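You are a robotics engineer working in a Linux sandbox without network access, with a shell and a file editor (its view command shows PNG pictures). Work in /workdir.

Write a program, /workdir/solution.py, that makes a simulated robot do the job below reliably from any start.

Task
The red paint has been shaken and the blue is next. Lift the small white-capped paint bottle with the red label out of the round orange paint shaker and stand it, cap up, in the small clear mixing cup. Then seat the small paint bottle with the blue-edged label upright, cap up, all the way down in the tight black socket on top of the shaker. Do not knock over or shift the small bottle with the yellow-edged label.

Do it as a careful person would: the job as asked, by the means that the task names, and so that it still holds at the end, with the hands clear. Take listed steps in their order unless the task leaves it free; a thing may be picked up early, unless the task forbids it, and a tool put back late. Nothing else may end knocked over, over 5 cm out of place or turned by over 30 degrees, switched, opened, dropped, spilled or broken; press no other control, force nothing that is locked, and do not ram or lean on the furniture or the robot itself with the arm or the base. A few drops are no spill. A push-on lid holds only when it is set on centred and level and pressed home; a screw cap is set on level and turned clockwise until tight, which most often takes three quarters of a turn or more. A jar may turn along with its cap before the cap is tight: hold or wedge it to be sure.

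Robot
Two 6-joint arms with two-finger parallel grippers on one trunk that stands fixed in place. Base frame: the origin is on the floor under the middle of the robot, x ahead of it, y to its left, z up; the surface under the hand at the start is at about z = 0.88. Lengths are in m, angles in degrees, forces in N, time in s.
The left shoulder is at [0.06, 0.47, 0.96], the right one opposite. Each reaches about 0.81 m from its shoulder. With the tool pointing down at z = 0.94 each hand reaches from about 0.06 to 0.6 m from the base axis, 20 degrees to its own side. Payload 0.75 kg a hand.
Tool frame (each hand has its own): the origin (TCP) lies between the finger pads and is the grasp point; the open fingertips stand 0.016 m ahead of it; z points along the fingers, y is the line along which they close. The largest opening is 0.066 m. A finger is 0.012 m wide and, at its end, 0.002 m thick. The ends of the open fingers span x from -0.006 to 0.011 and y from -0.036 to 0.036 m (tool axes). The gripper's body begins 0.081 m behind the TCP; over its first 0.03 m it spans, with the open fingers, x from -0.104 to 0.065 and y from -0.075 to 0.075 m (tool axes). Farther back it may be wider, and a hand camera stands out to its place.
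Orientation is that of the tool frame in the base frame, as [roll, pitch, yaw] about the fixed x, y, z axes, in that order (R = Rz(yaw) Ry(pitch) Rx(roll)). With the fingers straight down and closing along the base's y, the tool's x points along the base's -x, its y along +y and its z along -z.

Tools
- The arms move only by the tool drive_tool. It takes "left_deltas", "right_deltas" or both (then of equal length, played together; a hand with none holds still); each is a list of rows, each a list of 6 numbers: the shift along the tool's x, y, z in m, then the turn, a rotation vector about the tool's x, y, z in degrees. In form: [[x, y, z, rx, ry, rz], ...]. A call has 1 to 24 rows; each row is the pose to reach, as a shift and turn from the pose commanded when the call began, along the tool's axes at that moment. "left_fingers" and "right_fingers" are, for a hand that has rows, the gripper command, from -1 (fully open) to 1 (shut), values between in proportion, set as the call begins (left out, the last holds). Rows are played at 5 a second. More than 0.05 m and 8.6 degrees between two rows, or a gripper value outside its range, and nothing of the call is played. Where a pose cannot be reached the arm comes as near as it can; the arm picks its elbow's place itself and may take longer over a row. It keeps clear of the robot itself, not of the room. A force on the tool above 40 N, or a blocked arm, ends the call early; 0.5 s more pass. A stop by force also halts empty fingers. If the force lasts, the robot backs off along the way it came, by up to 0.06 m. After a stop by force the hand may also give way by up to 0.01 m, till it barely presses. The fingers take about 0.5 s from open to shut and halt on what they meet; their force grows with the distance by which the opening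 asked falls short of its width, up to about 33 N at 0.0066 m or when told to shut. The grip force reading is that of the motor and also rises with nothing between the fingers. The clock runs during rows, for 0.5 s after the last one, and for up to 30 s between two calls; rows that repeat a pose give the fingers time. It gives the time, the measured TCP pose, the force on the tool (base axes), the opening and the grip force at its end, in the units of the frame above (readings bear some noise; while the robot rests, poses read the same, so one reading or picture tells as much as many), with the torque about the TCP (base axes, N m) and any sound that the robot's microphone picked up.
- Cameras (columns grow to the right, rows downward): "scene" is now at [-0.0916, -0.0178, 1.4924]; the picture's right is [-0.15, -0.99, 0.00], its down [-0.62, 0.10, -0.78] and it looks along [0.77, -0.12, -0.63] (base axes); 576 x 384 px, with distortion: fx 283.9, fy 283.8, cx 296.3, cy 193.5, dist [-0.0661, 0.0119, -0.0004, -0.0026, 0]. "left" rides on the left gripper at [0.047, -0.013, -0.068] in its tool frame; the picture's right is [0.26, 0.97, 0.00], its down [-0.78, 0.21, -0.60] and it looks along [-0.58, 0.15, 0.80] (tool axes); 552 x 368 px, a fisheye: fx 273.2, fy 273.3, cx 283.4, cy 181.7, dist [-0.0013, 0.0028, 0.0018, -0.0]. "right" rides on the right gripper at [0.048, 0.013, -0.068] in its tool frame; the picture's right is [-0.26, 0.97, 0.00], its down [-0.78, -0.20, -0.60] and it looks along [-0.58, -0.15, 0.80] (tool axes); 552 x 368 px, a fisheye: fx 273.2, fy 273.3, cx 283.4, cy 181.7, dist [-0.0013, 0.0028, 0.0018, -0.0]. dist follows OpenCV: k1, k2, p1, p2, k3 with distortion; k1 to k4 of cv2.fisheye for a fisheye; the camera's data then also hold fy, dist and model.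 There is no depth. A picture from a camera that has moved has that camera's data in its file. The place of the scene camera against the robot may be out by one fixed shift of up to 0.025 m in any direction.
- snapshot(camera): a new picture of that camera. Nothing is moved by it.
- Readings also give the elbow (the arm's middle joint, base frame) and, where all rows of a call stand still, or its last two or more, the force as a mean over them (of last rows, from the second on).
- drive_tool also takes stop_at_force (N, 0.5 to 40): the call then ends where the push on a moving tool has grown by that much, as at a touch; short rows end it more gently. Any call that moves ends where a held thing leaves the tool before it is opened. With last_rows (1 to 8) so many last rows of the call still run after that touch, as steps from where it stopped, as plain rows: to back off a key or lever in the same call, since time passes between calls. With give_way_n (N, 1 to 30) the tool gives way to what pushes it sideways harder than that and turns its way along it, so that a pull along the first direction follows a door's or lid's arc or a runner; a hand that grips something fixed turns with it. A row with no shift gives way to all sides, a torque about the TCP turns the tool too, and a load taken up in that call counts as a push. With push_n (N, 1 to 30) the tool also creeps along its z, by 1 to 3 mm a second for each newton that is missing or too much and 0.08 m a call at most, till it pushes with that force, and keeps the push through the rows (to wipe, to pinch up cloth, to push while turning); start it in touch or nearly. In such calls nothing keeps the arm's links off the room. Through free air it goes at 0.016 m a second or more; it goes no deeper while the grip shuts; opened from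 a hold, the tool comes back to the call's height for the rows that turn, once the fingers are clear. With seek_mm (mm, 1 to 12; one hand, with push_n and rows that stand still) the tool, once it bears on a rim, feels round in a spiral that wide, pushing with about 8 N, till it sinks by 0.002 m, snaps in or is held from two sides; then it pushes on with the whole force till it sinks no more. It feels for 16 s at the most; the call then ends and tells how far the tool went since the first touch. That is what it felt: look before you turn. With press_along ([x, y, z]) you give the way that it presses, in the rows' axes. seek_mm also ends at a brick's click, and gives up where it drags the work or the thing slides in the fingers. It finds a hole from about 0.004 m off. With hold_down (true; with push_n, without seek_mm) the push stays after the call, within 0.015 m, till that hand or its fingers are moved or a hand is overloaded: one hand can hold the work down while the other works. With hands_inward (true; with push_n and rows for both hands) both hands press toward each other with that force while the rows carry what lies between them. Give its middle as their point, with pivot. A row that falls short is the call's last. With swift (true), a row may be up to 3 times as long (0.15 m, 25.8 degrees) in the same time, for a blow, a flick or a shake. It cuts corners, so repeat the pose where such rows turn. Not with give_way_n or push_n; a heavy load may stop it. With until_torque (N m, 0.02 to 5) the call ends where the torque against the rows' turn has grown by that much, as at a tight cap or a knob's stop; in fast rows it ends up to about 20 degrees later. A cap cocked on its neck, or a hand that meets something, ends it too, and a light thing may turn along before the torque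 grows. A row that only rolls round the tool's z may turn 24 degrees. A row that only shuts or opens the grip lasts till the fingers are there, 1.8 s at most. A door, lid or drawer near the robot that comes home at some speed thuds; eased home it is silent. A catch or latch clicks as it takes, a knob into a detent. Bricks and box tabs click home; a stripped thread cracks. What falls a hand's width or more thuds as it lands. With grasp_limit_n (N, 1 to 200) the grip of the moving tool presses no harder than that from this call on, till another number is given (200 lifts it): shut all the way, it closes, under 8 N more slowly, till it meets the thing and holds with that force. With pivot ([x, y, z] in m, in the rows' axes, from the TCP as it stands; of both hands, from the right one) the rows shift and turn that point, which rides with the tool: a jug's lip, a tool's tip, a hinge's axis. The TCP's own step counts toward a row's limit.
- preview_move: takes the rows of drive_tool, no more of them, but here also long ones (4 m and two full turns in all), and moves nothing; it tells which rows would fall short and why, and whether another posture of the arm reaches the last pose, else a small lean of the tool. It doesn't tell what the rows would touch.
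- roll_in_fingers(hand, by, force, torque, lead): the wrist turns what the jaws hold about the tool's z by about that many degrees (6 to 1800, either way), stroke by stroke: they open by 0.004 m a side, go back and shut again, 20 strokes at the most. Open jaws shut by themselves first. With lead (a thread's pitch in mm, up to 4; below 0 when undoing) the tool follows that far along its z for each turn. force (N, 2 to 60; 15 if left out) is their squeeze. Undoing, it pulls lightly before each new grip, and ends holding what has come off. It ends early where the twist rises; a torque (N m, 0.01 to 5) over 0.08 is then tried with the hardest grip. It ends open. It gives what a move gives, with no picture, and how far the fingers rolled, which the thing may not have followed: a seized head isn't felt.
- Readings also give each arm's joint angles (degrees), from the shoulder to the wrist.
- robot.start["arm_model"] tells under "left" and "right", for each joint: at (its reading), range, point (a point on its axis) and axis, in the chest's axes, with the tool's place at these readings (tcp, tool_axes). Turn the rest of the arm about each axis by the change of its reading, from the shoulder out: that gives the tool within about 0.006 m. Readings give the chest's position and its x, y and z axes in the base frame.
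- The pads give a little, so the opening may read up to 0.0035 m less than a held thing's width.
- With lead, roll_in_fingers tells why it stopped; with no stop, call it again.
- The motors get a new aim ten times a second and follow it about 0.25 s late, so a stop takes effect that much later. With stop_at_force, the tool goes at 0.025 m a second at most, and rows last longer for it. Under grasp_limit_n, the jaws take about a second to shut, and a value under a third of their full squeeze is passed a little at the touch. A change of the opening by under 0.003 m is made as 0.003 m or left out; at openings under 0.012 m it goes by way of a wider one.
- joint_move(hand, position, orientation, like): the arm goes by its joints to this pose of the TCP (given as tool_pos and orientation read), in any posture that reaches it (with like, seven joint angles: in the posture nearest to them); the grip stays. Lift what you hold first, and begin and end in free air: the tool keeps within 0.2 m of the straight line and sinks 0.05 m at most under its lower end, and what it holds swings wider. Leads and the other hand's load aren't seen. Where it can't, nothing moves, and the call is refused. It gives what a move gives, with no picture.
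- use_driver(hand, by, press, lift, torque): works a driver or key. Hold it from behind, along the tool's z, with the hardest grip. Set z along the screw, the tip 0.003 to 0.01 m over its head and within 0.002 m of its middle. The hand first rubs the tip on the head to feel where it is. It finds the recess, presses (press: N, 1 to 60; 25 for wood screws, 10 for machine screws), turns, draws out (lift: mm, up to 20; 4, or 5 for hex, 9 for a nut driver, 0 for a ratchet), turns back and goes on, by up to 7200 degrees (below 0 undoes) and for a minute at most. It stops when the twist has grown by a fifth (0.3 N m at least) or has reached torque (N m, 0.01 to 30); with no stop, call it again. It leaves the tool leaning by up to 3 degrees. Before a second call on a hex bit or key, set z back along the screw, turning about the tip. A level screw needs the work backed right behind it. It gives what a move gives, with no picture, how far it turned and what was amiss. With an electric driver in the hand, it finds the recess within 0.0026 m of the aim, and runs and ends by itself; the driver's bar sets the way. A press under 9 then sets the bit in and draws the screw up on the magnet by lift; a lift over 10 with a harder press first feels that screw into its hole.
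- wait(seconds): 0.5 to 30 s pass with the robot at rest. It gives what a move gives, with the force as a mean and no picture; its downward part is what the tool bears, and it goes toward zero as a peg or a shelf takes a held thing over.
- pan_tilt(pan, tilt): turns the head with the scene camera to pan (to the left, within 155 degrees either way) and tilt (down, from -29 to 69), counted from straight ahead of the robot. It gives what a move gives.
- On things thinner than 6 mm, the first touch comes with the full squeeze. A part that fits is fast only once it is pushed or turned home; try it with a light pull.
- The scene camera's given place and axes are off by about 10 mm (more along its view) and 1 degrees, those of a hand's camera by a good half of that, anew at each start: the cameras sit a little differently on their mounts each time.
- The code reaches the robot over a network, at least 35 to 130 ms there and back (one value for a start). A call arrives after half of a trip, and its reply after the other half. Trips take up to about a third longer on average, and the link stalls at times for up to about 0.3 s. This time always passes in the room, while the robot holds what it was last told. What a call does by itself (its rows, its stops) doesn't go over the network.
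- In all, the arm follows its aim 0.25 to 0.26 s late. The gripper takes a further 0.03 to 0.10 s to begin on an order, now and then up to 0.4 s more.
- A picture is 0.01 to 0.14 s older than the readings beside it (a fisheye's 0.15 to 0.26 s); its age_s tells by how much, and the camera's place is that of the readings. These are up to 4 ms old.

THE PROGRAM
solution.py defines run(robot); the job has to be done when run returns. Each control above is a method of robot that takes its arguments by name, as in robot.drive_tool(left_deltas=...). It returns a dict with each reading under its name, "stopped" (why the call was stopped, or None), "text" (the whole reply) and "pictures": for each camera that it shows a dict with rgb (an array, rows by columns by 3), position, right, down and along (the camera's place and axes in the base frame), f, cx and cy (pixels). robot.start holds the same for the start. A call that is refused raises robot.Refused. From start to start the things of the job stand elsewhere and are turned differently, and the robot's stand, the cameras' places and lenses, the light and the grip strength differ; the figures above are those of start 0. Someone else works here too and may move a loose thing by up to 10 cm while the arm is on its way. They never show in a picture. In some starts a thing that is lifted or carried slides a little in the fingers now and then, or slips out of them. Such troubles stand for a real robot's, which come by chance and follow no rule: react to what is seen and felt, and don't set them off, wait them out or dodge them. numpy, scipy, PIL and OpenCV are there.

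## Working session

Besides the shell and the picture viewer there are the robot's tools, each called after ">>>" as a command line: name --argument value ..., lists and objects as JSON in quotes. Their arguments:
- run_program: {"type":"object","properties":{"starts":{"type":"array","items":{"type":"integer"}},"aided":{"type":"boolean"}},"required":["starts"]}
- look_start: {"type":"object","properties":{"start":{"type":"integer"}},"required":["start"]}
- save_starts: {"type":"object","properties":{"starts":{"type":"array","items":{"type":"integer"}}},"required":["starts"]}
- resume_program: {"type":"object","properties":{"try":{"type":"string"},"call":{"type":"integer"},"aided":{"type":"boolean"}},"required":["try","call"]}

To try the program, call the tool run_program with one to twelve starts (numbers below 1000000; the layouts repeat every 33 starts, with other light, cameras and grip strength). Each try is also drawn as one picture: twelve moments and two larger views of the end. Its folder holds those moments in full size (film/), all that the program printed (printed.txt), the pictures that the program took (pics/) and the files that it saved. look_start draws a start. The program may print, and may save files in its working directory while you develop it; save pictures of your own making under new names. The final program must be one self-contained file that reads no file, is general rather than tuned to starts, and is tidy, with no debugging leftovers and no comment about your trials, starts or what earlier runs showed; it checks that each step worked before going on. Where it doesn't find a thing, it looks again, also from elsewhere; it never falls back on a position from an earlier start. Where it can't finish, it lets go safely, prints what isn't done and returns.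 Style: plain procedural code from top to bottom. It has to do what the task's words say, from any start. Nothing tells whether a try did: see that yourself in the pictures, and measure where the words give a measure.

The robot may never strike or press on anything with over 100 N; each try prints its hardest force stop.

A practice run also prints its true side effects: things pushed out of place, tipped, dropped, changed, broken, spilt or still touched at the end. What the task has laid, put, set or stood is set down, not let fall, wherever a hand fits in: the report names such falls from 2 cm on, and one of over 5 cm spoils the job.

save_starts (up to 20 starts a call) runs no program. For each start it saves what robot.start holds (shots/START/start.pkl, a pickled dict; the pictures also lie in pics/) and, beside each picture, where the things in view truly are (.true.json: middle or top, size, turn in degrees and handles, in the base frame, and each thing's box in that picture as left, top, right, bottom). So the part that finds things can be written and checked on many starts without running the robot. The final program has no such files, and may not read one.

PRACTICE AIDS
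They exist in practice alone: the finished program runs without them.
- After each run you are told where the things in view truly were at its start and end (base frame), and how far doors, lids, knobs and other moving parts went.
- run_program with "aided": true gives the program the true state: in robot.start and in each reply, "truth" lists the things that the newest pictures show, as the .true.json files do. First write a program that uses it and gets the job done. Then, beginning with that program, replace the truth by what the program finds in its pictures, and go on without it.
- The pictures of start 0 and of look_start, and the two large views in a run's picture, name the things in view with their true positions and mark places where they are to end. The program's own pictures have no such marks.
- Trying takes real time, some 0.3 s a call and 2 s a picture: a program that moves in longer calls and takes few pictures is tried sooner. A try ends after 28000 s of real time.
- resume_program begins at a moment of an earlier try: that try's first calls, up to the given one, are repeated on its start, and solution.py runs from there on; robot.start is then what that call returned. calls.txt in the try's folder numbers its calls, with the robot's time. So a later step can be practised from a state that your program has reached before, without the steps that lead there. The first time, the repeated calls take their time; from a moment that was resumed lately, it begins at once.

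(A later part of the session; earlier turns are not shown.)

View /tmp/m.png

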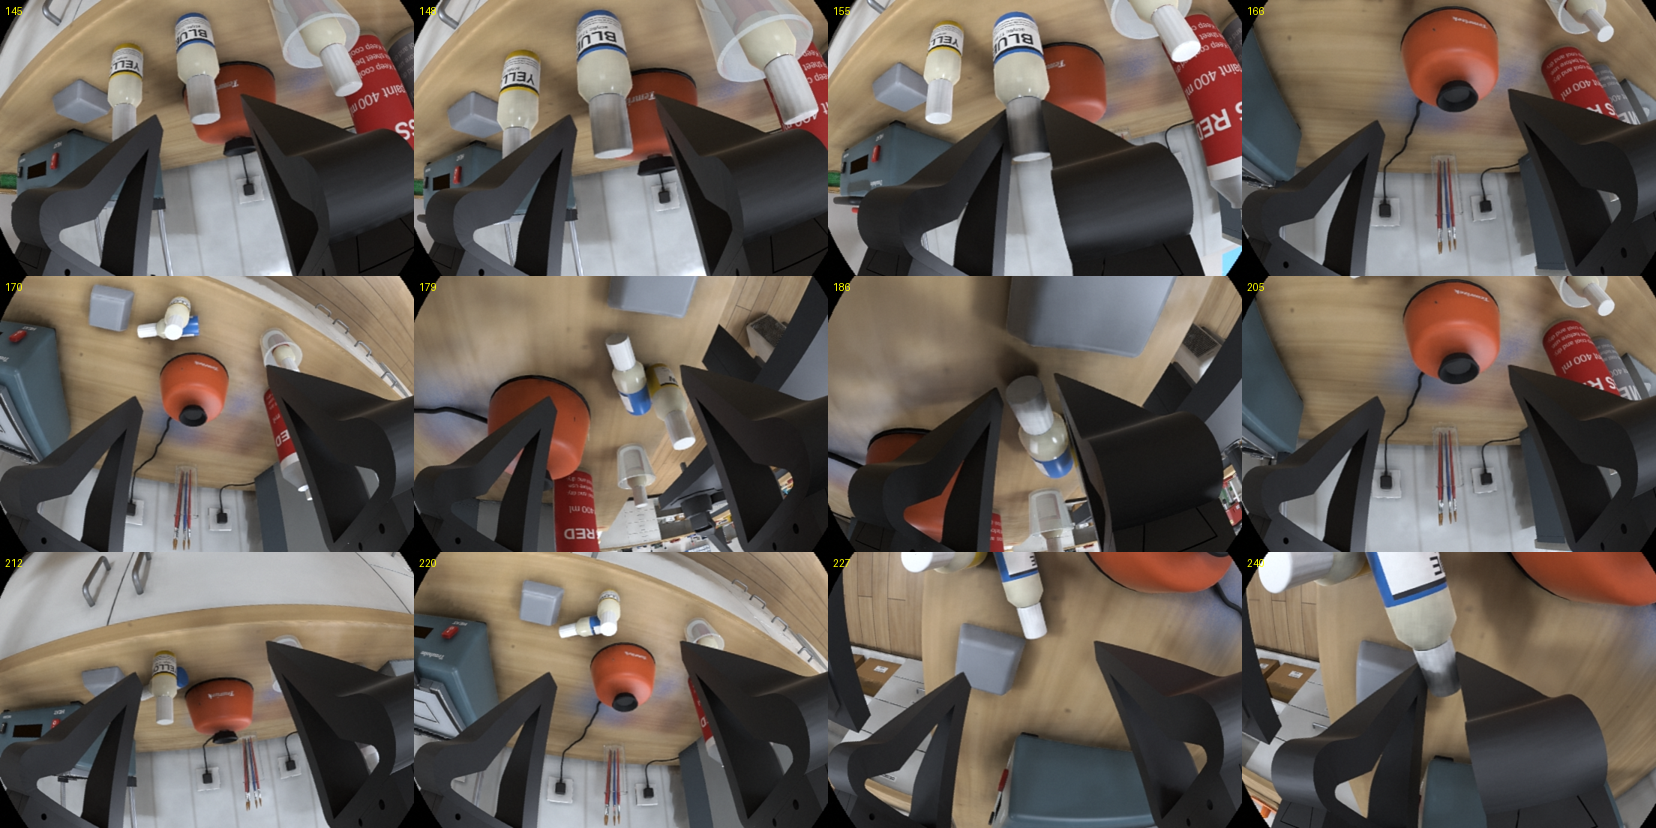

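```bash
cd /workdir && cmp solution.py old/final_032.py && printf 'def run(robot):\n    robot.wait(seconds=0.5)\n' > solution.py && sed -n '128,168p' runs/033_start4033/calls.txt | awk '{printf "%s:%s ", $1, substr($4,1,5)}'
```

```text
128:drive 129:drive 130:snaps 131:drive 132:joint 133:drive 134:wait 135:drive 136:drive 137:drive 138:drive 139:drive 140:snaps 141:drive 142:drive 143:snaps 144:drive 145:drive 146:snaps 147:drive 148:drive 149:drive 150:snaps 151:drive 152:drive 153:drive 154:snaps 155:drive 156:drive 157:snaps 158:drive 159:drive 160:drive 161:drive 162:drive 163:drive 164:drive 165:joint 166:drive 167:wait 168:drive 
```

>>> resume_program --try "033_start4033" --call 134

```text
start 4033: the program ran to its end; ended at 192 s after 1 calls; force stops 0; side effects: none; picture: runs/034_start4033/film.png
truly, at the start (base frame, m): paint bottle middle [0.58, -0.15, 0.988], turned 90.0 degrees; funnel cup top [0.462, -0.071, 0.884], turned 145.0 degrees; paint bottle middle [0.465, -0.15, 0.917], turned -90.0 degrees; vortex cup top [0.58, -0.15, 0.951], turned -90.0 degrees; paint bottle middle [0.465, -0.21, 0.917], turned -90.0 degrees; paint bottle cap middle [0.465, -0.21, 0.946], turned -90.0 degrees; paint bottle cap middle [0.465, -0.15, 0.946], turned -90.0 degrees; soap mould pattern middle [0.49, -0.3, 0.891], turned -90.0 degrees; paint bottle cap middle [0.58, -0.15, 1.017], turned 90.0 degrees; vacuum former power switch middle [0.531, -0.43, 0.93], turned to -9.0 degrees (shut -9.0, open 9.0); mixing cup middle [0.462, -0.071, 0.905], turned 145.0 degrees; paint shaker cup middle [0.58, -0.15, 0.952], slid to -0.0 (shut 0.0, open 0.004); spray booth power switch middle [0.513, 0.205, 1.242], turned to -9.0 degrees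 (shut -9.0, open 9.0); red paint can nozzle middle [0.55, 0.005, 1.07], slid to -0.0 (shut 0.0, open 0.003); paint shaker middle [0.58, -0.15, 0.911], turned -90.0 degrees; red paint can middle [0.55, 0.005, 0.97], turned -90.0 degrees
truly, at the end (base frame, m): paint bottle middle [0.461, -0.068, 0.921], turned 104.0 degrees; funnel cup top [0.462, -0.071, 0.884], turned 145.0 degrees; paint bottle middle [0.493, -0.214, 0.893], turned 25.0 degrees; vortex cup top [0.58, -0.15, 0.951], turned -90.0 degrees; paint bottle middle [0.463, -0.21, 0.917], turned -91.0 degrees; paint bottle cap middle [0.463, -0.21, 0.946], turned -91.0 degrees; paint shaker cup middle [0.58, -0.15, 0.952], slid to -0.0 (shut 0.0, open 0.004); paint bottle cap middle [0.461, -0.068, 0.95], turned 104.0 degrees; paint shaker middle [0.58, -0.15, 0.911], turned -90.0 degrees; mixing cup middle [0.462, -0.071, 0.905], turned 145.0 degrees; paint bottle cap middle [0.505, -0.24, 0.893], turned 25.0 degrees; red paint can middle [0.55, 0.005, 0.97], turned -90.0 degrees; red paint can nozzle middle [0.55, 0.005, 1.07], slid to -0.0 (shut 0.0, open 0.003); soap mould pattern middle [0.49, -0.3, 0.891], turned -90.0 degrees; primer can middle [0.55, 0.09, 0.97], turned -90.0 degrees; primer can nozzle middle [0.55, 0.09, 1.07], slid to -0.0 (shut 0.0, open 0.003)
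truly, parts that move: vacuum former power switch turns from -9 (shut) to 9 (open) degrees: -9 at the start, -9 to -9 on the way, -9 at the end; paint shaker cup slides from 0 (shut) to 4 (open) mm: -0 at the start, -0 to -0 on the way, -0 at the end; spray booth power switch turns from -9 (shut) to 9 (open) degrees: -9 at the start, -9 to -9 on the way, -9 at the end; red paint can nozzle slides from 0 (shut) to 3 (open) mm: -0 at the start, -0 to -0 on the way, -0 at the end; spray booth turntable turns from 0 (shut) to 360 (open) degrees: 0 at the start, 0 to 0 on the way, 0 at the end; vacuum former vacuum switch turns from -9 (shut) to 9 (open) degrees: -9 at the start, -9 to -9 on the way, -9 at the end; primer can nozzle slides from 0 (shut) to 3 (open) mm: -0 at the start, -0 to -0 on the way, -0 at the end; vacuum former frame slides from 0 (shut) to 195 (open) mm: -0 at the start, -0 to -0 on the way, -0 at the end
```

>>> resume_program --try "033_start4033" --call 167

```text
start 4033: the program ran to its end; ended at 249 s after 1 calls; force stops 0; side effects: paint blue/cap is still touched; picture: runs/035_start4033/film.png
truly, at the start (base frame, m): paint bottle middle [0.58, -0.15, 0.988], turned 90.0 degrees; funnel cup top [0.462, -0.071, 0.884], turned 145.0 degrees; paint bottle middle [0.465, -0.15, 0.917], turned -90.0 degrees; vortex cup top [0.58, -0.15, 0.951], turned -90.0 degrees; paint bottle middle [0.465, -0.21, 0.917], turned -90.0 degrees; paint bottle cap middle [0.465, -0.21, 0.946], turned -90.0 degrees; paint bottle cap middle [0.465, -0.15, 0.946], turned -90.0 degrees; soap mould pattern middle [0.49, -0.3, 0.891], turned -90.0 degrees; paint bottle cap middle [0.58, -0.15, 1.017], turned 90.0 degrees; vacuum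 former power switch middle [0.531, -0.43, 0.93], turned to -9.0 degrees (shut -9.0, open 9.0); mixing cup middle [0.462, -0.071, 0.905], turned 145.0 degrees; paint shaker cup middle [0.58, -0.15, 0.952], slid to -0.0 (shut 0.0, open 0.004); spray booth power switch middle [0.513, 0.205, 1.242], turned to -9.0 degrees (shut -9.0, open 9.0); red paint can nozzle middle [0.55, 0.005, 1.07], slid to -0.0 (shut 0.0, open 0.003); paint shaker middle [0.58, -0.15, 0.911], turned -90.0 degrees; red paint can middle [0.55, 0.005, 0.97], turned -90.0 degrees
truly, at the end (base frame, m): paint bottle middle [0.461, -0.068, 0.921], turned 104.0 degrees; funnel cup top [0.462, -0.071, 0.884], turned 145.0 degrees; paint bottle middle [0.493, -0.215, 0.929], turned 26.0 degrees; vortex cup top [0.58, -0.15, 0.951], turned -90.0 degrees; paint bottle middle [0.462, -0.211, 0.917], turned -92.0 degrees; paint bottle cap middle [0.506, -0.241, 0.929], turned 26.0 degrees; paint bottle cap middle [0.462, -0.211, 0.946], turned -92.0 degrees; soap mould pattern middle [0.49, -0.3, 0.891], turned -90.0 degrees; paint shaker cup middle [0.58, -0.15, 0.952], slid to -0.0 (shut 0.0, open 0.004); paint shaker middle [0.58, -0.15, 0.911], turned -90.0 degrees; paint bottle cap middle [0.461, -0.068, 0.95], turned 104.0 degrees; mixing cup middle [0.462, -0.071, 0.905], turned 145.0 degrees; vacuum former power switch middle [0.531, -0.43, 0.93], turned to -9.0 degrees (shut -9.0, open 9.0); red paint can middle [0.55, 0.005, 0.97], turned -90.0 degrees; red paint can nozzle middle [0.55, 0.005, 1.07], slid to -0.0 (shut 0.0, open 0.003); vacuum former frame middle [0.625, -0.52, 0.999], slid to -0.0 (shut 0.0, open 0.195)
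truly, parts that move: vacuum former power switch turns from -9 (shut) to 9 (open) degrees: -9 at the start, -9 to -9 on the way, -9 at the end; paint shaker cup slides from 0 (shut) to 4 (open) mm: -0 at the start, -0 to -0 on the way, -0 at the end; spray booth power switch turns from -9 (shut) to 9 (open) degrees: -9 at the start, -9 to -9 on the way, -9 at the end; red paint can nozzle slides from 0 (shut) to 3 (open) mm: -0 at the start, -0 to -0 on the way, -0 at the end; primer can nozzle slides from 0 (shut) to 3 (open) mm: -0 at the start, -0 to -0 on the way, -0 at the end; vacuum former frame slides from 0 (shut) to 195 (open) mm: -0 at the start, -0 to -0 on the way, -0 at the end
```

```bash
cd /workdir && cp old/final_032.py solution.py && python3 final.py && cmp solution.py old/final_032.py && echo restored
```

```text
undefined set() lines 1596
unused attrs set()
restored
```

>>> run_program --starts '[8009,8030,9001,9013,9020,9026,9033,9040]'

```text
start 8009: the program ran to its end; ended at 185 s after 130 calls; force stops 0; side effects: none; picture: runs/036_start8009/film.png
truly, at the start (base frame, m): paint bottle middle [0.48, -0.15, 0.988], turned 90.0 degrees; funnel cup top [0.347, 0.015, 0.884], turned -136.0 degrees; paint bottle middle [0.365, -0.15, 0.917], turned -90.0 degrees; vortex cup top [0.48, -0.15, 0.951], turned -90.0 degrees; paint bottle middle [0.365, -0.21, 0.917], turned -90.0 degrees; paint bottle cap middle [0.365, -0.21, 0.946], turned -90.0 degrees; paint bottle cap middle [0.365, -0.15, 0.946], turned -90.0 degrees; paint bottle cap middle [0.48, -0.15, 1.017], turned 90.0 degrees; paint shaker cup middle [0.48, -0.15, 0.952], slid to -0.0 (shut 0.0, open 0.004); red paint can nozzle middle [0.45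, 0.005, 1.07], slid to -0.0 (shut 0.0, open 0.003); soap mould pattern middle [0.39, -0.3, 0.891], turned -90.0 degrees; spray booth power switch middle [0.413, 0.205, 1.242], turned to -9.0 degrees (shut -9.0, open 9.0); paint shaker middle [0.48, -0.15, 0.911], turned -90.0 degrees; red paint can middle [0.45, 0.005, 0.97], turned -90.0 degrees; mixing cup middle [0.347, 0.015, 0.905], turned -136.0 degrees; desk sign blank middle [0.54, 0.4, 0.954], turned -90.0 degrees
truly, at the end (base frame, m): paint bottle middle [0.349, 0.018, 0.921], turned 112.0 degrees; funnel cup top [0.347, 0.015, 0.884], turned -136.0 degrees; paint bottle middle [0.48, -0.15, 0.988], turned -119.0 degrees; vortex cup top [0.48, -0.15, 0.951], turned -90.0 degrees; paint bottle middle [0.365, -0.21, 0.917], turned -90.0 degrees; spray booth power switch middle [0.413, 0.205, 1.242], turned to -9.0 degrees (shut -9.0, open 9.0); vacuum former power switch middle [0.431, -0.43, 0.93], turned to -9.0 degrees (shut -9.0, open 9.0); paint bottle cap middle [0.365, -0.21, 0.946], turned -90.0 degrees; soap mould pattern middle [0.39, -0.3, 0.891], turned -90.0 degrees; vacuum former frame middle [0.525, -0.52, 0.999], slid to -0.0 (shut 0.0, open 0.195); vacuum former vacuum switch middle [0.431, -0.61, 0.93], turned to -9.0 degrees (shut -9.0, open 9.0); vacuum former middle [0.57, -0.52, 1.085], turned -90.0 degrees; desk sign blank middle [0.54, 0.4, 0.954], turned -90.0 degrees; vacuum former clamp ring middle [0.552, -0.548, 1.006], turned to -0.0 degrees (shut 0.0, open 92.0); paint bottle cap middle [0.48, -0.15, 1.017], turned -119.0 degrees; styrene sheet middle [0.57, -0.52, 1.29], turned -90.0 degrees
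truly, parts that move: paint shaker cup slides from 0 (shut) to 4 (open) mm: -0 at the start, -0 to 1.1 on the way, -0 at the end; red paint can nozzle slides from 0 (shut) to 3 (open) mm: -0 at the start, -0 to -0 on the way, -0 at the end; spray booth power switch turns from -9 (shut) to 9 (open) degrees: -9 at the start, -9 to -9 on the way, -9 at the end; spray booth turntable turns from 0 (shut) to 360 (open) degrees: 0 at the start, 0 to 0 on the way, 0 at the end; vacuum former power switch turns from -9 (shut) to 9 (open) degrees: -9 at the start, -9 to -9 on the way, -9 at the end; vacuum former frame slides from 0 (shut) to 195 (open) mm: -0 at the start, -0 to -0 on the way, -0 at the end; vacuum former vacuum switch turns from -9 (shut) to 9 (open) degrees: -9 at the start, -9 to -9 on the way, -9 at the end; vacuum former clamp ring turns from 0 (shut) to 92 (open) degrees: -0 at the start, -0 to -0 on the way, -0 at the end

start 8030: the program ran to its end; ended at 173 s after 121 calls; force stops 0; side effects: none; picture: runs/036_start8030/film.png
truly, at the start (base frame, m): paint bottle middle [0.48, -0.1, 0.988], turned 90.0 degrees; funnel cup top [0.357, 0.055, 0.884], turned -96.0 degrees; paint bottle middle [0.365, -0.1, 0.917], turned -90.0 degrees; vortex cup top [0.48, -0.1, 0.951], turned -90.0 degrees; paint bottle middle [0.365, -0.16, 0.917], turned -90.0 degrees; red paint can nozzle middle [0.45, 0.055, 1.07], slid to -0.0 (shut 0.0, open 0.003); primer can nozzle middle [0.45, 0.14, 1.07], slid to -0.0 (shut 0.0, open 0.003); paint bottle cap middle [0.365, -0.16, 0.946], turned -90.0 degrees; paint bottle cap middle [0.365, -0.1, 0.946], turned -90.0 degrees; paint bottle cap middle [0.48, -0.1, 1.017], turned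 90.0 degrees; spray booth power switch middle [0.413, 0.255, 1.242], turned to -9.0 degrees (shut -9.0, open 9.0); red paint can middle [0.45, 0.055, 0.97], turned -90.0 degrees; mixing cup middle [0.357, 0.055, 0.905], turned -96.0 degrees; primer can middle [0.45, 0.14, 0.97], turned -90.0 degrees; soap mould pattern middle [0.39, -0.25, 0.891], turned -90.0 degrees; paint shaker cup middle [0.48, -0.1, 0.952], slid to -0.0 (shut 0.0, open 0.004)
truly, at the end (base frame, m): paint bottle middle [0.359, 0.056, 0.921], turned 110.0 degrees; funnel cup top [0.357, 0.055, 0.884], turned -97.0 degrees; paint bottle middle [0.48, -0.1, 0.988], turned -119.0 degrees; vortex cup top [0.48, -0.1, 0.951], turned -90.0 degrees; paint bottle middle [0.365, -0.16, 0.917], turned -90.0 degrees; spray booth power switch middle [0.413, 0.255, 1.242], turned to -9.0 degrees (shut -9.0, open 9.0); vacuum former power switch middle [0.431, -0.38, 0.93], turned to -9.0 degrees (shut -9.0, open 9.0); vacuum former vacuum switch middle [0.431, -0.56, 0.93], turned to -9.0 degrees (shut -9.0, open 9.0); soap mould pattern middle [0.39, -0.25, 0.891], turned -90.0 degrees; paint bottle cap middle [0.365, -0.16, 0.946], turned -90.0 degrees; vacuum former frame middle [0.525, -0.47, 0.999], slid to -0.0 (shut 0.0, open 0.195); primer can nozzle middle [0.45, 0.14, 1.07], slid to -0.0 (shut 0.0, open 0.003); vacuum former clamp ring middle [0.552, -0.498, 1.006], turned to -0.0 degrees (shut 0.0, open 92.0); vacuum former middle [0.57, -0.47, 1.085], turned -90.0 degrees; styrene sheet middle [0.57, -0.47, 1.29], turned -90.0 degrees; styrene sheet middle [0.57, -0.47, 1.291], turned -87.0 degrees
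truly, parts that move: red paint can nozzle slides from 0 (shut) to 3 (open) mm: -0 at the start, -0 to -0 on the way, -0 at the end; primer can nozzle slides from 0 (shut) to 3 (open) mm: -0 at the start, -0 to -0 on the way, -0 at the end; spray booth power switch turns from -9 (shut) to 9 (open) degrees: -9 at the start, -9 to -9 on the way, -9 at the end; paint shaker cup slides from 0 (shut) to 4 (open) mm: -0 at the start, -0 to -0 on the way, -0 at the end; vacuum former power switch turns from -9 (shut) to 9 (open) degrees: -9 at the start, -9 to -9 on the way, -9 at the end; vacuum former vacuum switch turns from -9 (shut) to 9 (open) degrees: -9 at the start, -9 to -9 on the way, -9 at the end; vacuum former frame slides from 0 (shut) to 195 (open) mm: -0 at the start, -0 to -0 on the way, -0 at the end; vacuum former clamp ring turns from 0 (shut) to 92 (open) degrees: -0 at the start, -0 to -0 on the way, -0 at the end

start 9001: the program ran to its end; ended at 287 s after 178 calls; force stops 0; side effects: none; picture: runs/036_start9001/film.png
truly, at the start (base frame, m): paint bottle middle [0.53, -0.05, 0.988], turned 90.0 degrees; funnel cup top [0.402, 0.166, 0.884], turned -8.0 degrees; paint bottle middle [0.415, -0.05, 0.917], turned -90.0 degrees; vortex cup top [0.53, -0.05, 0.951], turned -90.0 degrees; paint bottle middle [0.415, -0.11, 0.917], turned -90.0 degrees; red paint can nozzle middle [0.5, 0.105, 1.07], slid to -0.0 (shut 0.0, open 0.003); primer can nozzle middle [0.5, 0.19, 1.07], slid to -0.0 (shut 0.0, open 0.003); paint bottle cap middle [0.415, -0.05, 0.946], turned -90.0 degrees; mixing cup middle [0.402, 0.166, 0.905], turned -8.0 degrees; red paint can middle [0.5, 0.105, 0.97], turned -90.0 degrees; primer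 can middle [0.5, 0.19, 0.97], turned -90.0 degrees; filament dryer start button middle [0.24, -0.882, 0.914], slid to -0.0 (shut 0.0, open 0.003); spray booth power switch middle [0.463, 0.305, 1.242], turned to -9.0 degrees (shut -9.0, open 9.0); paint bottle cap middle [0.415, -0.11, 0.946], turned -90.0 degrees; paint bottle cap middle [0.53, -0.05, 1.017], turned 90.0 degrees; paint shaker cup middle [0.53, -0.05, 0.952], slid to -0.0 (shut 0.0, open 0.004)
truly, at the end (base frame, m): paint bottle middle [0.404, 0.164, 0.921], turned 101.0 degrees; funnel cup top [0.402, 0.166, 0.884], turned -8.0 degrees; paint bottle middle [0.53, -0.05, 0.988], turned -54.0 degrees; vortex cup top [0.53, -0.05, 0.951], turned -90.0 degrees; paint bottle middle [0.415, -0.11, 0.917], turned -90.0 degrees; spray booth power switch middle [0.463, 0.305, 1.242], turned to -9.0 degrees (shut -9.0, open 9.0); vacuum former power switch middle [0.481, -0.33, 0.93], turned to -9.0 degrees (shut -9.0, open 9.0); vacuum former vacuum switch middle [0.481, -0.51, 0.93], turned to -9.0 degrees (shut -9.0, open 9.0); paint bottle cap middle [0.404, 0.164, 0.95], turned 101.0 degrees; primer can nozzle middle [0.5, 0.19, 1.07], slid to -0.0 (shut 0.0, open 0.003); mixing cup middle [0.402, 0.166, 0.905], turned -8.0 degrees; vacuum former frame middle [0.575, -0.42, 0.999], slid to -0.0 (shut 0.0, open 0.195); soap mould pattern middle [0.44, -0.2, 0.891], turned -90.0 degrees; primer can middle [0.5, 0.19, 0.97], turned -90.0 degrees; paint bottle cap middle [0.415, -0.11, 0.946], turned -90.0 degrees; vacuum former clamp ring middle [0.602, -0.448, 1.006], turned to -0.0 degrees (shut 0.0, open 92.0)
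truly, parts that move: red paint can nozzle slides from 0 (shut) to 3 (open) mm: -0 at the start, -0 to -0 on the way, -0 at the end; primer can nozzle slides from 0 (shut) to 3 (open) mm: -0 at the start, -0 to -0 on the way, -0 at the end; filament dryer start button slides from 0 (shut) to 3 (open) mm: -0 at the start, -0 to -0 on the way, -0 at the end; spray booth power switch turns from -9 (shut) to 9 (open) degrees: -9 at the start, -9 to -9 on the way, -9 at the end; paint shaker cup slides from 0 (shut) to 4 (open) mm: -0 at the start, -0 to 0.9 on the way, -0 at the end; vacuum former power switch turns from -9 (shut) to 9 (open) degrees: -9 at the start, -9 to -9 on the way, -9 at the end; vacuum former vacuum switch turns from -9 (shut) to 9 (open) degrees: -9 at the start, -9 to -9 on the way, -9 at the end; vacuum former frame slides from 0 (shut) to 195 (open) mm: -0 at the start, -0 to -0 on the way, -0 at the end

start 9013: the program ran to its end; ended at 183 s after 129 calls; force stops 0; side effects: none; picture: runs/036_start9013/film.png
truly, at the start (base frame, m): paint bottle middle [0.53, -0.1, 0.988], turned 90.0 degrees; funnel cup top [0.401, 0.081, 0.884], turned -139.0 degrees; paint bottle middle [0.415, -0.1, 0.917], turned -90.0 degrees; vortex cup top [0.53, -0.1, 0.951], turned -90.0 degrees; paint bottle middle [0.415, -0.16, 0.917], turned -90.0 degrees; paint bottle cap middle [0.415, -0.16, 0.946], turned -90.0 degrees; red paint can nozzle middle [0.5, 0.055, 1.07], slid to -0.0 (shut 0.0, open 0.003); paint bottle cap middle [0.415, -0.1, 0.946], turned -90.0 degrees; primer can nozzle middle [0.5, 0.14, 1.07], slid to -0.0 (shut 0.0, open 0.003); mixing cup middle [0.401, 0.081, 0.905], turned -139.0 degrees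; paint bottle cap middle [0.53, -0.1, 1.017], turned 90.0 degrees; red paint can middle [0.5, 0.055, 0.97], turned -90.0 degrees; spray booth power switch middle [0.462, 0.255, 1.242], turned to -9.0 degrees (shut -9.0, open 9.0); primer can middle [0.5, 0.14, 0.97], turned -90.0 degrees; soap mould pattern middle [0.44, -0.25, 0.891], turned -90.0 degrees; paint shaker cup middle [0.53, -0.1, 0.952], slid to -0.0 (shut 0.0, open 0.004)
truly, at the end (base frame, m): paint bottle middle [0.404, 0.082, 0.921], turned 110.0 degrees; funnel cup top [0.401, 0.081, 0.884], turned -139.0 degrees; paint bottle middle [0.53, -0.1, 0.988], turned -128.0 degrees; vortex cup top [0.53, -0.1, 0.951], turned -90.0 degrees; paint bottle middle [0.415, -0.16, 0.917], turned -90.0 degrees; spray booth power switch middle [0.462, 0.255, 1.242], turned to -9.0 degrees (shut -9.0, open 9.0); vacuum former power switch middle [0.481, -0.38, 0.93], turned to -9.0 degrees (shut -9.0, open 9.0); vacuum former vacuum switch middle [0.481, -0.56, 0.93], turned to -9.0 degrees (shut -9.0, open 9.0); paint bottle cap middle [0.415, -0.16, 0.946], turned -90.0 degrees; soap mould pattern middle [0.44, -0.25, 0.891], turned -90.0 degrees; vacuum former frame middle [0.575, -0.47, 0.999], slid to -0.0 (shut 0.0, open 0.195); primer can nozzle middle [0.5, 0.14, 1.07], slid to -0.0 (shut 0.0, open 0.003); vacuum former clamp ring middle [0.602, -0.498, 1.006], turned to -0.0 degrees (shut 0.0, open 92.0); vacuum former middle [0.62, -0.47, 1.085], turned -90.0 degrees; paint bottle cap middle [0.404, 0.082, 0.95], turned 110.0 degrees; desk sign blank middle [0.59, 0.45, 0.954], turned -90.0 degrees
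truly, parts that move: red paint can nozzle slides from 0 (shut) to 3 (open) mm: -0 at the start, -0 to -0 on the way, -0 at the end; primer can nozzle slides from 0 (shut) to 3 (open) mm: -0 at the start, -0 to -0 on the way, -0 at the end; spray booth power switch turns from -9 (shut) to 9 (open) degrees: -9 at the start, -9 to -9 on the way, -9 at the end; paint shaker cup slides from 0 (shut) to 4 (open) mm: -0 at the start, -0 to 1.1 on the way, -0 at the end; vacuum former power switch turns from -9 (shut) to 9 (open) degrees: -9 at the start, -9 to -9 on the way, -9 at the end; vacuum former vacuum switch turns from -9 (shut) to 9 (open) degrees: -9 at the start, -9 to -9 on the way, -9 at the end; vacuum former frame slides from 0 (shut) to 195 (open) mm: -0 at the start, -0 to -0 on the way, -0 at the end; vacuum former clamp ring turns from 0 (shut) to 92 (open) degrees: -0 at the start, -0 to -0 on the way, -0 at the end

start 9020: the program ran to its end; ended at 291 s after 198 calls; force stops 0; side effects: none; picture: runs/036_start9020/film.png
truly, at the start (base frame, m): paint bottle middle [0.48, -0.1, 0.988], turned 90.0 degrees; funnel cup top [0.357, 0.055, 0.884], turned -96.0 degrees; paint bottle middle [0.365, -0.1, 0.917], turned -90.0 degrees; vortex cup top [0.48, -0.1, 0.951], turned -90.0 degrees; paint bottle middle [0.365, -0.16, 0.917], turned -90.0 degrees; red paint can nozzle middle [0.45, 0.055, 1.07], slid to -0.0 (shut 0.0, open 0.003); primer can nozzle middle [0.45, 0.14, 1.07], slid to -0.0 (shut 0.0, open 0.003); paint bottle cap middle [0.365, -0.16, 0.946], turned -90.0 degrees; paint bottle cap middle [0.365, -0.1, 0.946], turned -90.0 degrees; paint bottle cap middle [0.48, -0.1, 1.017], turned 90.0 degrees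; spray booth power switch middle [0.412, 0.255, 1.242], turned to -9.0 degrees (shut -9.0, open 9.0); red paint can middle [0.45, 0.055, 0.97], turned -90.0 degrees; primer can middle [0.45, 0.14, 0.97], turned -90.0 degrees; mixing cup middle [0.357, 0.055, 0.905], turned -96.0 degrees; paint shaker cup middle [0.48, -0.1, 0.952], slid to -0.0 (shut 0.0, open 0.004); soap mould pattern middle [0.39, -0.25, 0.891], turned -90.0 degrees
truly, at the end (base frame, m): paint bottle middle [0.358, 0.056, 0.921], turned 109.0 degrees; funnel cup top [0.357, 0.055, 0.884], turned -97.0 degrees; paint bottle middle [0.48, -0.1, 0.988], turned -139.0 degrees; vortex cup top [0.48, -0.1, 0.951], turned -90.0 degrees; paint bottle middle [0.363, -0.16, 0.917], turned -90.0 degrees; spray booth power switch middle [0.412, 0.255, 1.242], turned to -9.0 degrees (shut -9.0, open 9.0); vacuum former power switch middle [0.431, -0.38, 0.93], turned to -9.0 degrees (shut -9.0, open 9.0); soap mould pattern middle [0.39, -0.25, 0.891], turned -90.0 degrees; vacuum former vacuum switch middle [0.431, -0.56, 0.93], turned to -9.0 degrees (shut -9.0, open 9.0); paint bottle cap middle [0.363, -0.16, 0.946], turned -90.0 degrees; vacuum former frame middle [0.525, -0.47, 0.999], slid to -0.0 (shut 0.0, open 0.195); primer can nozzle middle [0.45, 0.14, 1.07], slid to -0.0 (shut 0.0, open 0.003); vacuum former clamp ring middle [0.552, -0.498, 1.006], turned to -0.0 degrees (shut 0.0, open 92.0); vacuum former middle [0.57, -0.47, 1.085], turned -90.0 degrees; styrene sheet middle [0.57, -0.47, 1.29], turned -90.0 degrees; styrene sheet middle [0.57, -0.47, 1.291], turned -87.0 degrees
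truly, parts that move: red paint can nozzle slides from 0 (shut) to 3 (open) mm: -0 at the start, -0 to -0 on the way, -0 at the end; primer can nozzle slides from 0 (shut) to 3 (open) mm: -0 at the start, -0 to -0 on the way, -0 at the end; spray booth power switch turns from -9 (shut) to 9 (open) degrees: -9 at the start, -9 to -9 on the way, -9 at the end; paint shaker cup slides from 0 (shut) to 4 (open) mm: -0 at the start, -0 to 1.3 on the way, -0 at the end; vacuum former power switch turns from -9 (shut) to 9 (open) degrees: -9 at the start, -9 to -9 on the way, -9 at the end; vacuum former vacuum switch turns from -9 (shut) to 9 (open) degrees: -9 at the start, -9 to -9 on the way, -9 at the end; vacuum former frame slides from 0 (shut) to 195 (open) mm: -0 at the start, -0 to -0 on the way, -0 at the end; vacuum former clamp ring turns from 0 (shut) to 92 (open) degrees: -0 at the start, -0 to -0 on the way, -0 at the end
Setback: the bottle slipped out of the fingers

start 9026: the program ran to its end; ended at 196 s after 128 calls; force stops 0; side effects: none; picture: runs/036_start9026/film.png
truly, at the start (base frame, m): paint bottle middle [0.48, -0.05, 0.988], turned 90.0 degrees; funnel cup top [0.367, 0.136, 0.884], turned -80.0 degrees; paint bottle middle [0.365, -0.05, 0.917], turned -90.0 degrees; vortex cup top [0.48, -0.05, 0.951], turned -90.0 degrees; paint bottle middle [0.365, -0.11, 0.917], turned -90.0 degrees; red paint can nozzle middle [0.45, 0.105, 1.07], slid to -0.0 (shut 0.0, open 0.003); primer can nozzle middle [0.45, 0.19, 1.07], slid to -0.0 (shut 0.0, open 0.003); paint bottle cap middle [0.365, -0.11, 0.946], turned -90.0 degrees; paint bottle cap middle [0.365, -0.05, 0.946], turned -90.0 degrees; paint bottle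 cap middle [0.48, -0.05, 1.017], turned 90.0 degrees; red paint can middle [0.45, 0.105, 0.97], turned -90.0 degrees; mixing cup middle [0.367, 0.136, 0.905], turned -80.0 degrees; primer can middle [0.45, 0.19, 0.97], turned -90.0 degrees; soap mould pattern middle [0.39, -0.2, 0.891], turned -90.0 degrees; spray booth power switch middle [0.413, 0.305, 1.242], turned to -9.0 degrees (shut -9.0, open 9.0); paint shaker cup middle [0.48, -0.05, 0.952], slid to -0.0 (shut 0.0, open 0.004)
truly, at the end (base frame, m): paint bottle middle [0.367, 0.137, 0.921], turned 118.0 degrees; funnel cup top [0.367, 0.136, 0.884], turned -80.0 degrees; paint bottle middle [0.48, -0.05, 0.988], turned -119.0 degrees; vortex cup top [0.48, -0.05, 0.951], turned -90.0 degrees; paint bottle middle [0.365, -0.11, 0.917], turned -90.0 degrees; spray booth power switch middle [0.413, 0.305, 1.242], turned to -9.0 degrees (shut -9.0, open 9.0); vacuum former power switch middle [0.431, -0.33, 0.93], turned to -9.0 degrees (shut -9.0, open 9.0); vacuum former vacuum switch middle [0.431, -0.51, 0.93], turned to -9.0 degrees (shut -9.0, open 9.0); primer can nozzle middle [0.45, 0.19, 1.07], slid to -0.0 (shut 0.0, open 0.003); vacuum former frame middle [0.525, -0.42, 0.999], slid to -0.0 (shut 0.0, open 0.195); vacuum former clamp ring middle [0.552, -0.448, 1.006], turned to -0.0 degrees (shut 0.0, open 92.0); soap mould pattern middle [0.39, -0.2, 0.891], turned -90.0 degrees; paint bottle cap middle [0.367, 0.137, 0.95], turned 118.0 degrees; vacuum former middle [0.57, -0.42, 1.085], turned -90.0 degrees; primer can middle [0.45, 0.19, 0.97], turned -90.0 degrees; paint bottle cap middle [0.365, -0.11, 0.946], turned -90.0 degrees
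truly, parts that move: red paint can nozzle slides from 0 (shut) to 3 (open) mm: -0 at the start, -0 to -0 on the way, -0 at the end; primer can nozzle slides from 0 (shut) to 3 (open) mm: -0 at the start, -0 to -0 on the way, -0 at the end; spray booth power switch turns from -9 (shut) to 9 (open) degrees: -9 at the start, -9 to -9 on the way, -9 at the end; paint shaker cup slides from 0 (shut) to 4 (open) mm: -0 at the start, -0 to 1.4 on the way, -0 at the end; vacuum former power switch turns from -9 (shut) to 9 (open) degrees: -9 at the start, -9 to -9 on the way, -9 at the end; vacuum former vacuum switch turns from -9 (shut) to 9 (open) degrees: -9 at the start, -9 to -9 on the way, -9 at the end; vacuum former frame slides from 0 (shut) to 195 (open) mm: -0 at the start, -0 to -0 on the way, -0 at the end; vacuum former clamp ring turns from 0 (shut) to 92 (open) degrees: -0 at the start, -0 to -0 on the way, -0 at the end

start 9033: the program ran to its end; ended at 284 s after 184 calls; force stops 0; side effects: none; picture: runs/036_start9033/film.png
truly, at the start (base frame, m): paint bottle middle [0.53, -0.05, 0.988], turned 90.0 degrees; funnel cup top [0.394, 0.163, 0.884], turned -90.0 degrees; paint bottle middle [0.415, -0.05, 0.917], turned -90.0 degrees; vortex cup top [0.53, -0.05, 0.951], turned -90.0 degrees; paint bottle middle [0.415, -0.11, 0.917], turned -90.0 degrees; red paint can nozzle middle [0.5, 0.105, 1.07], slid to -0.0 (shut 0.0, open 0.003); paint bottle cap middle [0.415, -0.11, 0.946], turned -90.0 degrees; primer can nozzle middle [0.5, 0.19, 1.07], slid to -0.0 (shut 0.0, open 0.003); paint bottle cap middle [0.415, -0.05, 0.946], turned -90.0 degrees; mixing cup middle [0.394, 0.163, 0.905], turned -90.0 degrees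; red paint can middle [0.5, 0.105, 0.97], turned -90.0 degrees; spray booth power switch middle [0.463, 0.305, 1.242], turned to -9.0 degrees (shut -9.0, open 9.0); primer can middle [0.5, 0.19, 0.97], turned -90.0 degrees; paint bottle cap middle [0.53, -0.05, 1.017], turned 90.0 degrees; soap mould pattern middle [0.44, -0.2, 0.891], turned -90.0 degrees; paint shaker cup middle [0.53, -0.05, 0.952], slid to -0.0 (shut 0.0, open 0.004)
truly, at the end (base frame, m): paint bottle middle [0.395, 0.161, 0.921], turned 113.0 degrees; funnel cup top [0.394, 0.163, 0.884], turned -90.0 degrees; paint bottle middle [0.53, -0.05, 0.988], turned -123.0 degrees; vortex cup top [0.53, -0.05, 0.951], turned -90.0 degrees; paint bottle middle [0.415, -0.11, 0.917], turned -90.0 degrees; spray booth power switch middle [0.463, 0.305, 1.242], turned to -9.0 degrees (shut -9.0, open 9.0); vacuum former power switch middle [0.481, -0.33, 0.93], turned to -9.0 degrees (shut -9.0, open 9.0); vacuum former vacuum switch middle [0.481, -0.51, 0.93], turned to -9.0 degrees (shut -9.0, open 9.0); paint bottle cap middle [0.395, 0.161, 0.95], turned 113.0 degrees; primer can nozzle middle [0.5, 0.19, 1.07], slid to -0.0 (shut 0.0, open 0.003); mixing cup middle [0.394, 0.163, 0.905], turned -90.0 degrees; vacuum former frame middle [0.575, -0.42, 0.999], slid to -0.0 (shut 0.0, open 0.195); soap mould pattern middle [0.44, -0.2, 0.891], turned -90.0 degrees; primer can middle [0.5, 0.19, 0.97], turned -90.0 degrees; paint bottle cap middle [0.415, -0.11, 0.946], turned -90.0 degrees; vacuum former clamp ring middle [0.602, -0.448, 1.006], turned to -0.0 degrees (shut 0.0, open 92.0)
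truly, parts that move: red paint can nozzle slides from 0 (shut) to 3 (open) mm: -0 at the start, -0 to -0 on the way, -0 at the end; primer can nozzle slides from 0 (shut) to 3 (open) mm: -0 at the start, -0 to -0 on the way, -0 at the end; spray booth power switch turns from -9 (shut) to 9 (open) degrees: -9 at the start, -9 to -9 on the way, -9 at the end; paint shaker cup slides from 0 (shut) to 4 (open) mm: -0 at the start, -0 to 3.1 on the way, -0 at the end; vacuum former power switch turns from -9 (shut) to 9 (open) degrees: -9 at the start, -9 to -9 on the way, -9 at the end; vacuum former vacuum switch turns from -9 (shut) to 9 (open) degrees: -9 at the start, -9 to -9 on the way, -9 at the end; vacuum former frame slides from 0 (shut) to 195 (open) mm: -0 at the start, -0 to -0 on the way, -0 at the end; vacuum former clamp ring turns from 0 (shut) to 92 (open) degrees: -0 at the start, -0 to -0 on the way, -0 at the end

start 9040: the program ran to its end; ended at 183 s after 131 calls; force stops 0; side effects: none; picture: runs/036_start9040/film.png
truly, at the start (base frame, m): paint bottle middle [0.53, -0.1, 0.988], turned 90.0 degrees; funnel cup top [0.397, 0.05, 0.884], turned -136.0 degrees; paint bottle middle [0.415, -0.1, 0.917], turned -90.0 degrees; vortex cup top [0.53, -0.1, 0.951], turned -90.0 degrees; paint bottle middle [0.415, -0.16, 0.917], turned -90.0 degrees; red paint can nozzle middle [0.5, 0.055, 1.07], slid to -0.0 (shut 0.0, open 0.003); primer can nozzle middle [0.5, 0.14, 1.07], slid to -0.0 (shut 0.0, open 0.003); mixing cup middle [0.397, 0.05, 0.905], turned -136.0 degrees; spray booth power switch middle [0.463, 0.255, 1.242], turned to -9.0 degrees (shut -9.0, open 9.0); red paint can middle [0.5, 0.055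, 0.97], turned -90.0 degrees; primer can middle [0.5, 0.14, 0.97], turned -90.0 degrees; paint bottle cap middle [0.415, -0.1, 0.946], turned -90.0 degrees; paint bottle cap middle [0.53, -0.1, 1.017], turned 90.0 degrees; paint bottle cap middle [0.415, -0.16, 0.946], turned -90.0 degrees; filament dryer start button middle [0.24, -0.932, 0.914], slid to -0.0 (shut 0.0, open 0.003); vacuum former vacuum switch middle [0.481, -0.56, 0.93], turned to -9.0 degrees (shut -9.0, open 9.0)
truly, at the end (base frame, m): paint bottle middle [0.399, 0.051, 0.921], turned 109.0 degrees; funnel cup top [0.397, 0.05, 0.884], turned -136.0 degrees; paint bottle middle [0.53, -0.1, 0.988], turned -128.0 degrees; vortex cup top [0.53, -0.1, 0.951], turned -90.0 degrees; paint bottle middle [0.415, -0.16, 0.917], turned -90.0 degrees; spray booth power switch middle [0.463, 0.255, 1.242], turned to -9.0 degrees (shut -9.0, open 9.0); vacuum former power switch middle [0.481, -0.38, 0.93], turned to -9.0 degrees (shut -9.0, open 9.0); vacuum former vacuum switch middle [0.481, -0.56, 0.93], turned to -9.0 degrees (shut -9.0, open 9.0); soap mould pattern middle [0.44, -0.25, 0.891], turned -90.0 degrees; paint bottle cap middle [0.415, -0.16, 0.946], turned -90.0 degrees; vacuum former frame middle [0.575, -0.47, 0.999], slid to -0.0 (shut 0.0, open 0.195); primer can nozzle middle [0.5, 0.14, 1.07], slid to -0.0 (shut 0.0, open 0.003); vacuum former clamp ring middle [0.602, -0.498, 1.006], turned to -0.0 degrees (shut 0.0, open 92.0); vacuum former middle [0.62, -0.47, 1.085], turned -90.0 degrees; styrene sheet middle [0.62, -0.47, 1.29], turned -90.0 degrees; styrene sheet middle [0.62, -0.47, 1.291], turned -87.0 degrees
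truly, parts that move: red paint can nozzle slides from 0 (shut) to 3 (open) mm: -0 at the start, -0 to -0 on the way, -0 at the end; primer can nozzle slides from 0 (shut) to 3 (open) mm: -0 at the start, -0 to -0 on the way, -0 at the end; spray booth power switch turns from -9 (shut) to 9 (open) degrees: -9 at the start, -9 to -9 on the way, -9 at the end; filament dryer start button slides from 0 (shut) to 3 (open) mm: -0 at the start, -0 to -0 on the way, -0 at the end; vacuum former vacuum switch turns from -9 (shut) to 9 (open) degrees: -9 at the start, -9 to -9 on the way, -9 at the end; vacuum former power switch turns from -9 (shut) to 9 (open) degrees: -9 at the start, -9 to -9 on the way, -9 at the end; paint shaker cup slides from 0 (shut) to 4 (open) mm: -0 at the start, -0 to -0 on the way, -0 at the end; vacuum former frame slides from 0 (shut) to 195 (open) mm: -0 at the start, -0 to -0 on the way, -0 at the end
```

```bash
cd /workdir && cmp solution.py old/final_032.py && python3 - <<'E'
from PIL import Image, ImageDraw
import glob
ds=sorted(glob.glob('runs/033_start*'))+sorted(glob.glob('runs/036_start*'))
W,H=330,220
im=Image.new('RGB',(W*5,H*4))
for i,d in enumerate(ds):
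    p=[p for p in sorted(glob.glob(d+'/pics/*.png')) if 'scene' not in p][-1]
    a=Image.open(p).convert('RGB').crop((60,0,492,288)).resize((W,H),Image.LANCZOS)
    ImageDraw.Draw(a).text((5,H-14),d.split('start')[1],fill=(255,255,0))
    im.paste(a,((i%5)*W,(i//5)*H))
im.save('/tmp/m.png')
E
```

```text
(no output)
```

View /tmp/m.png

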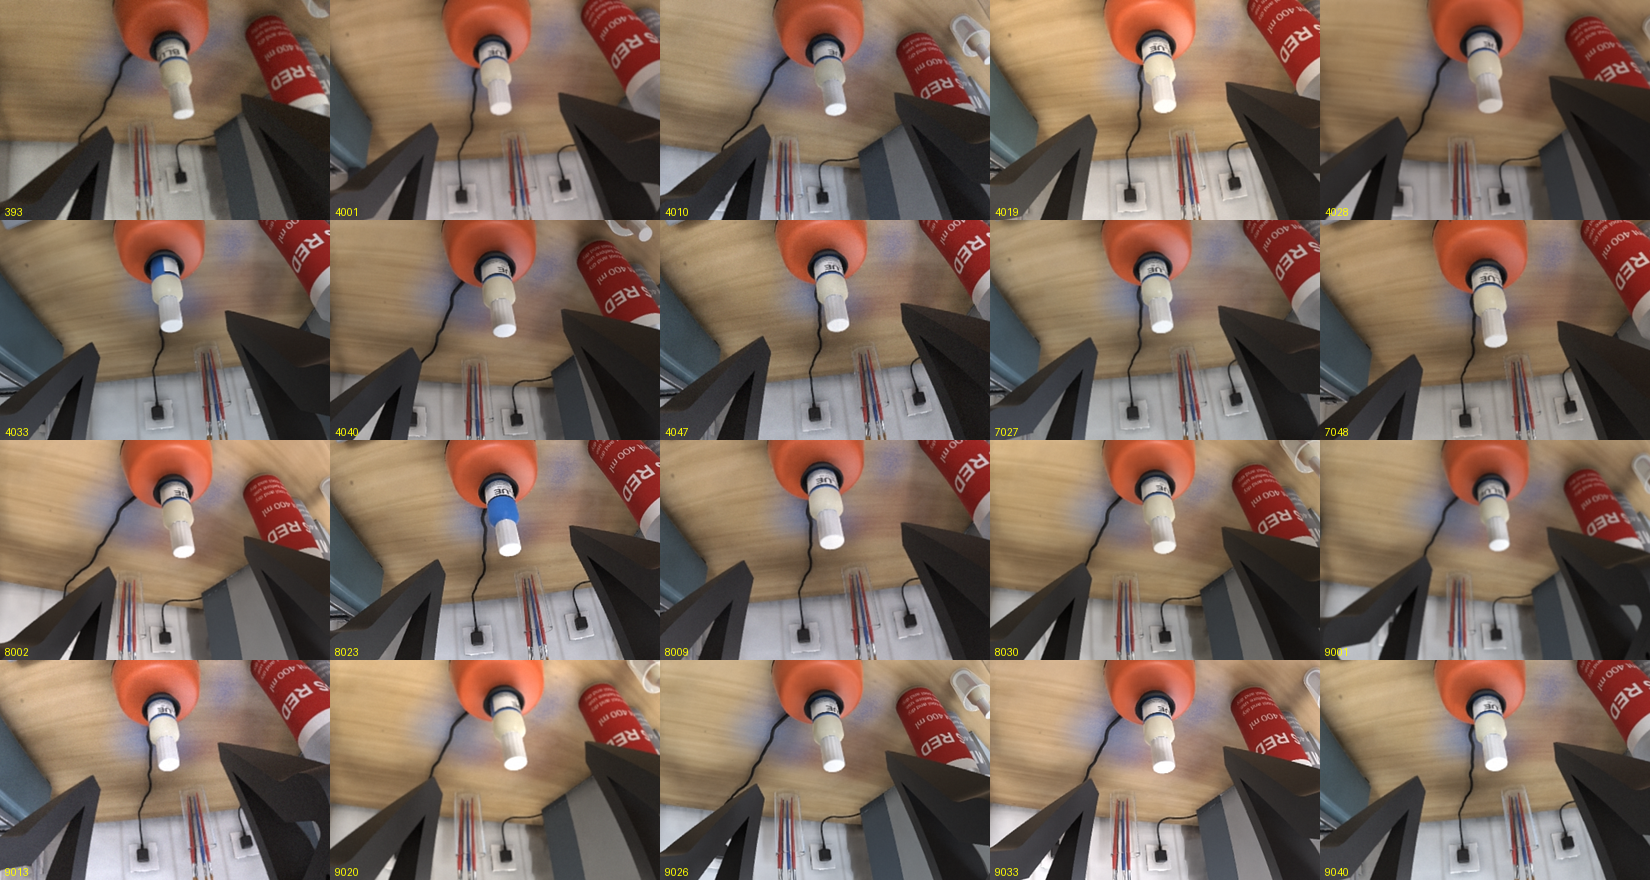

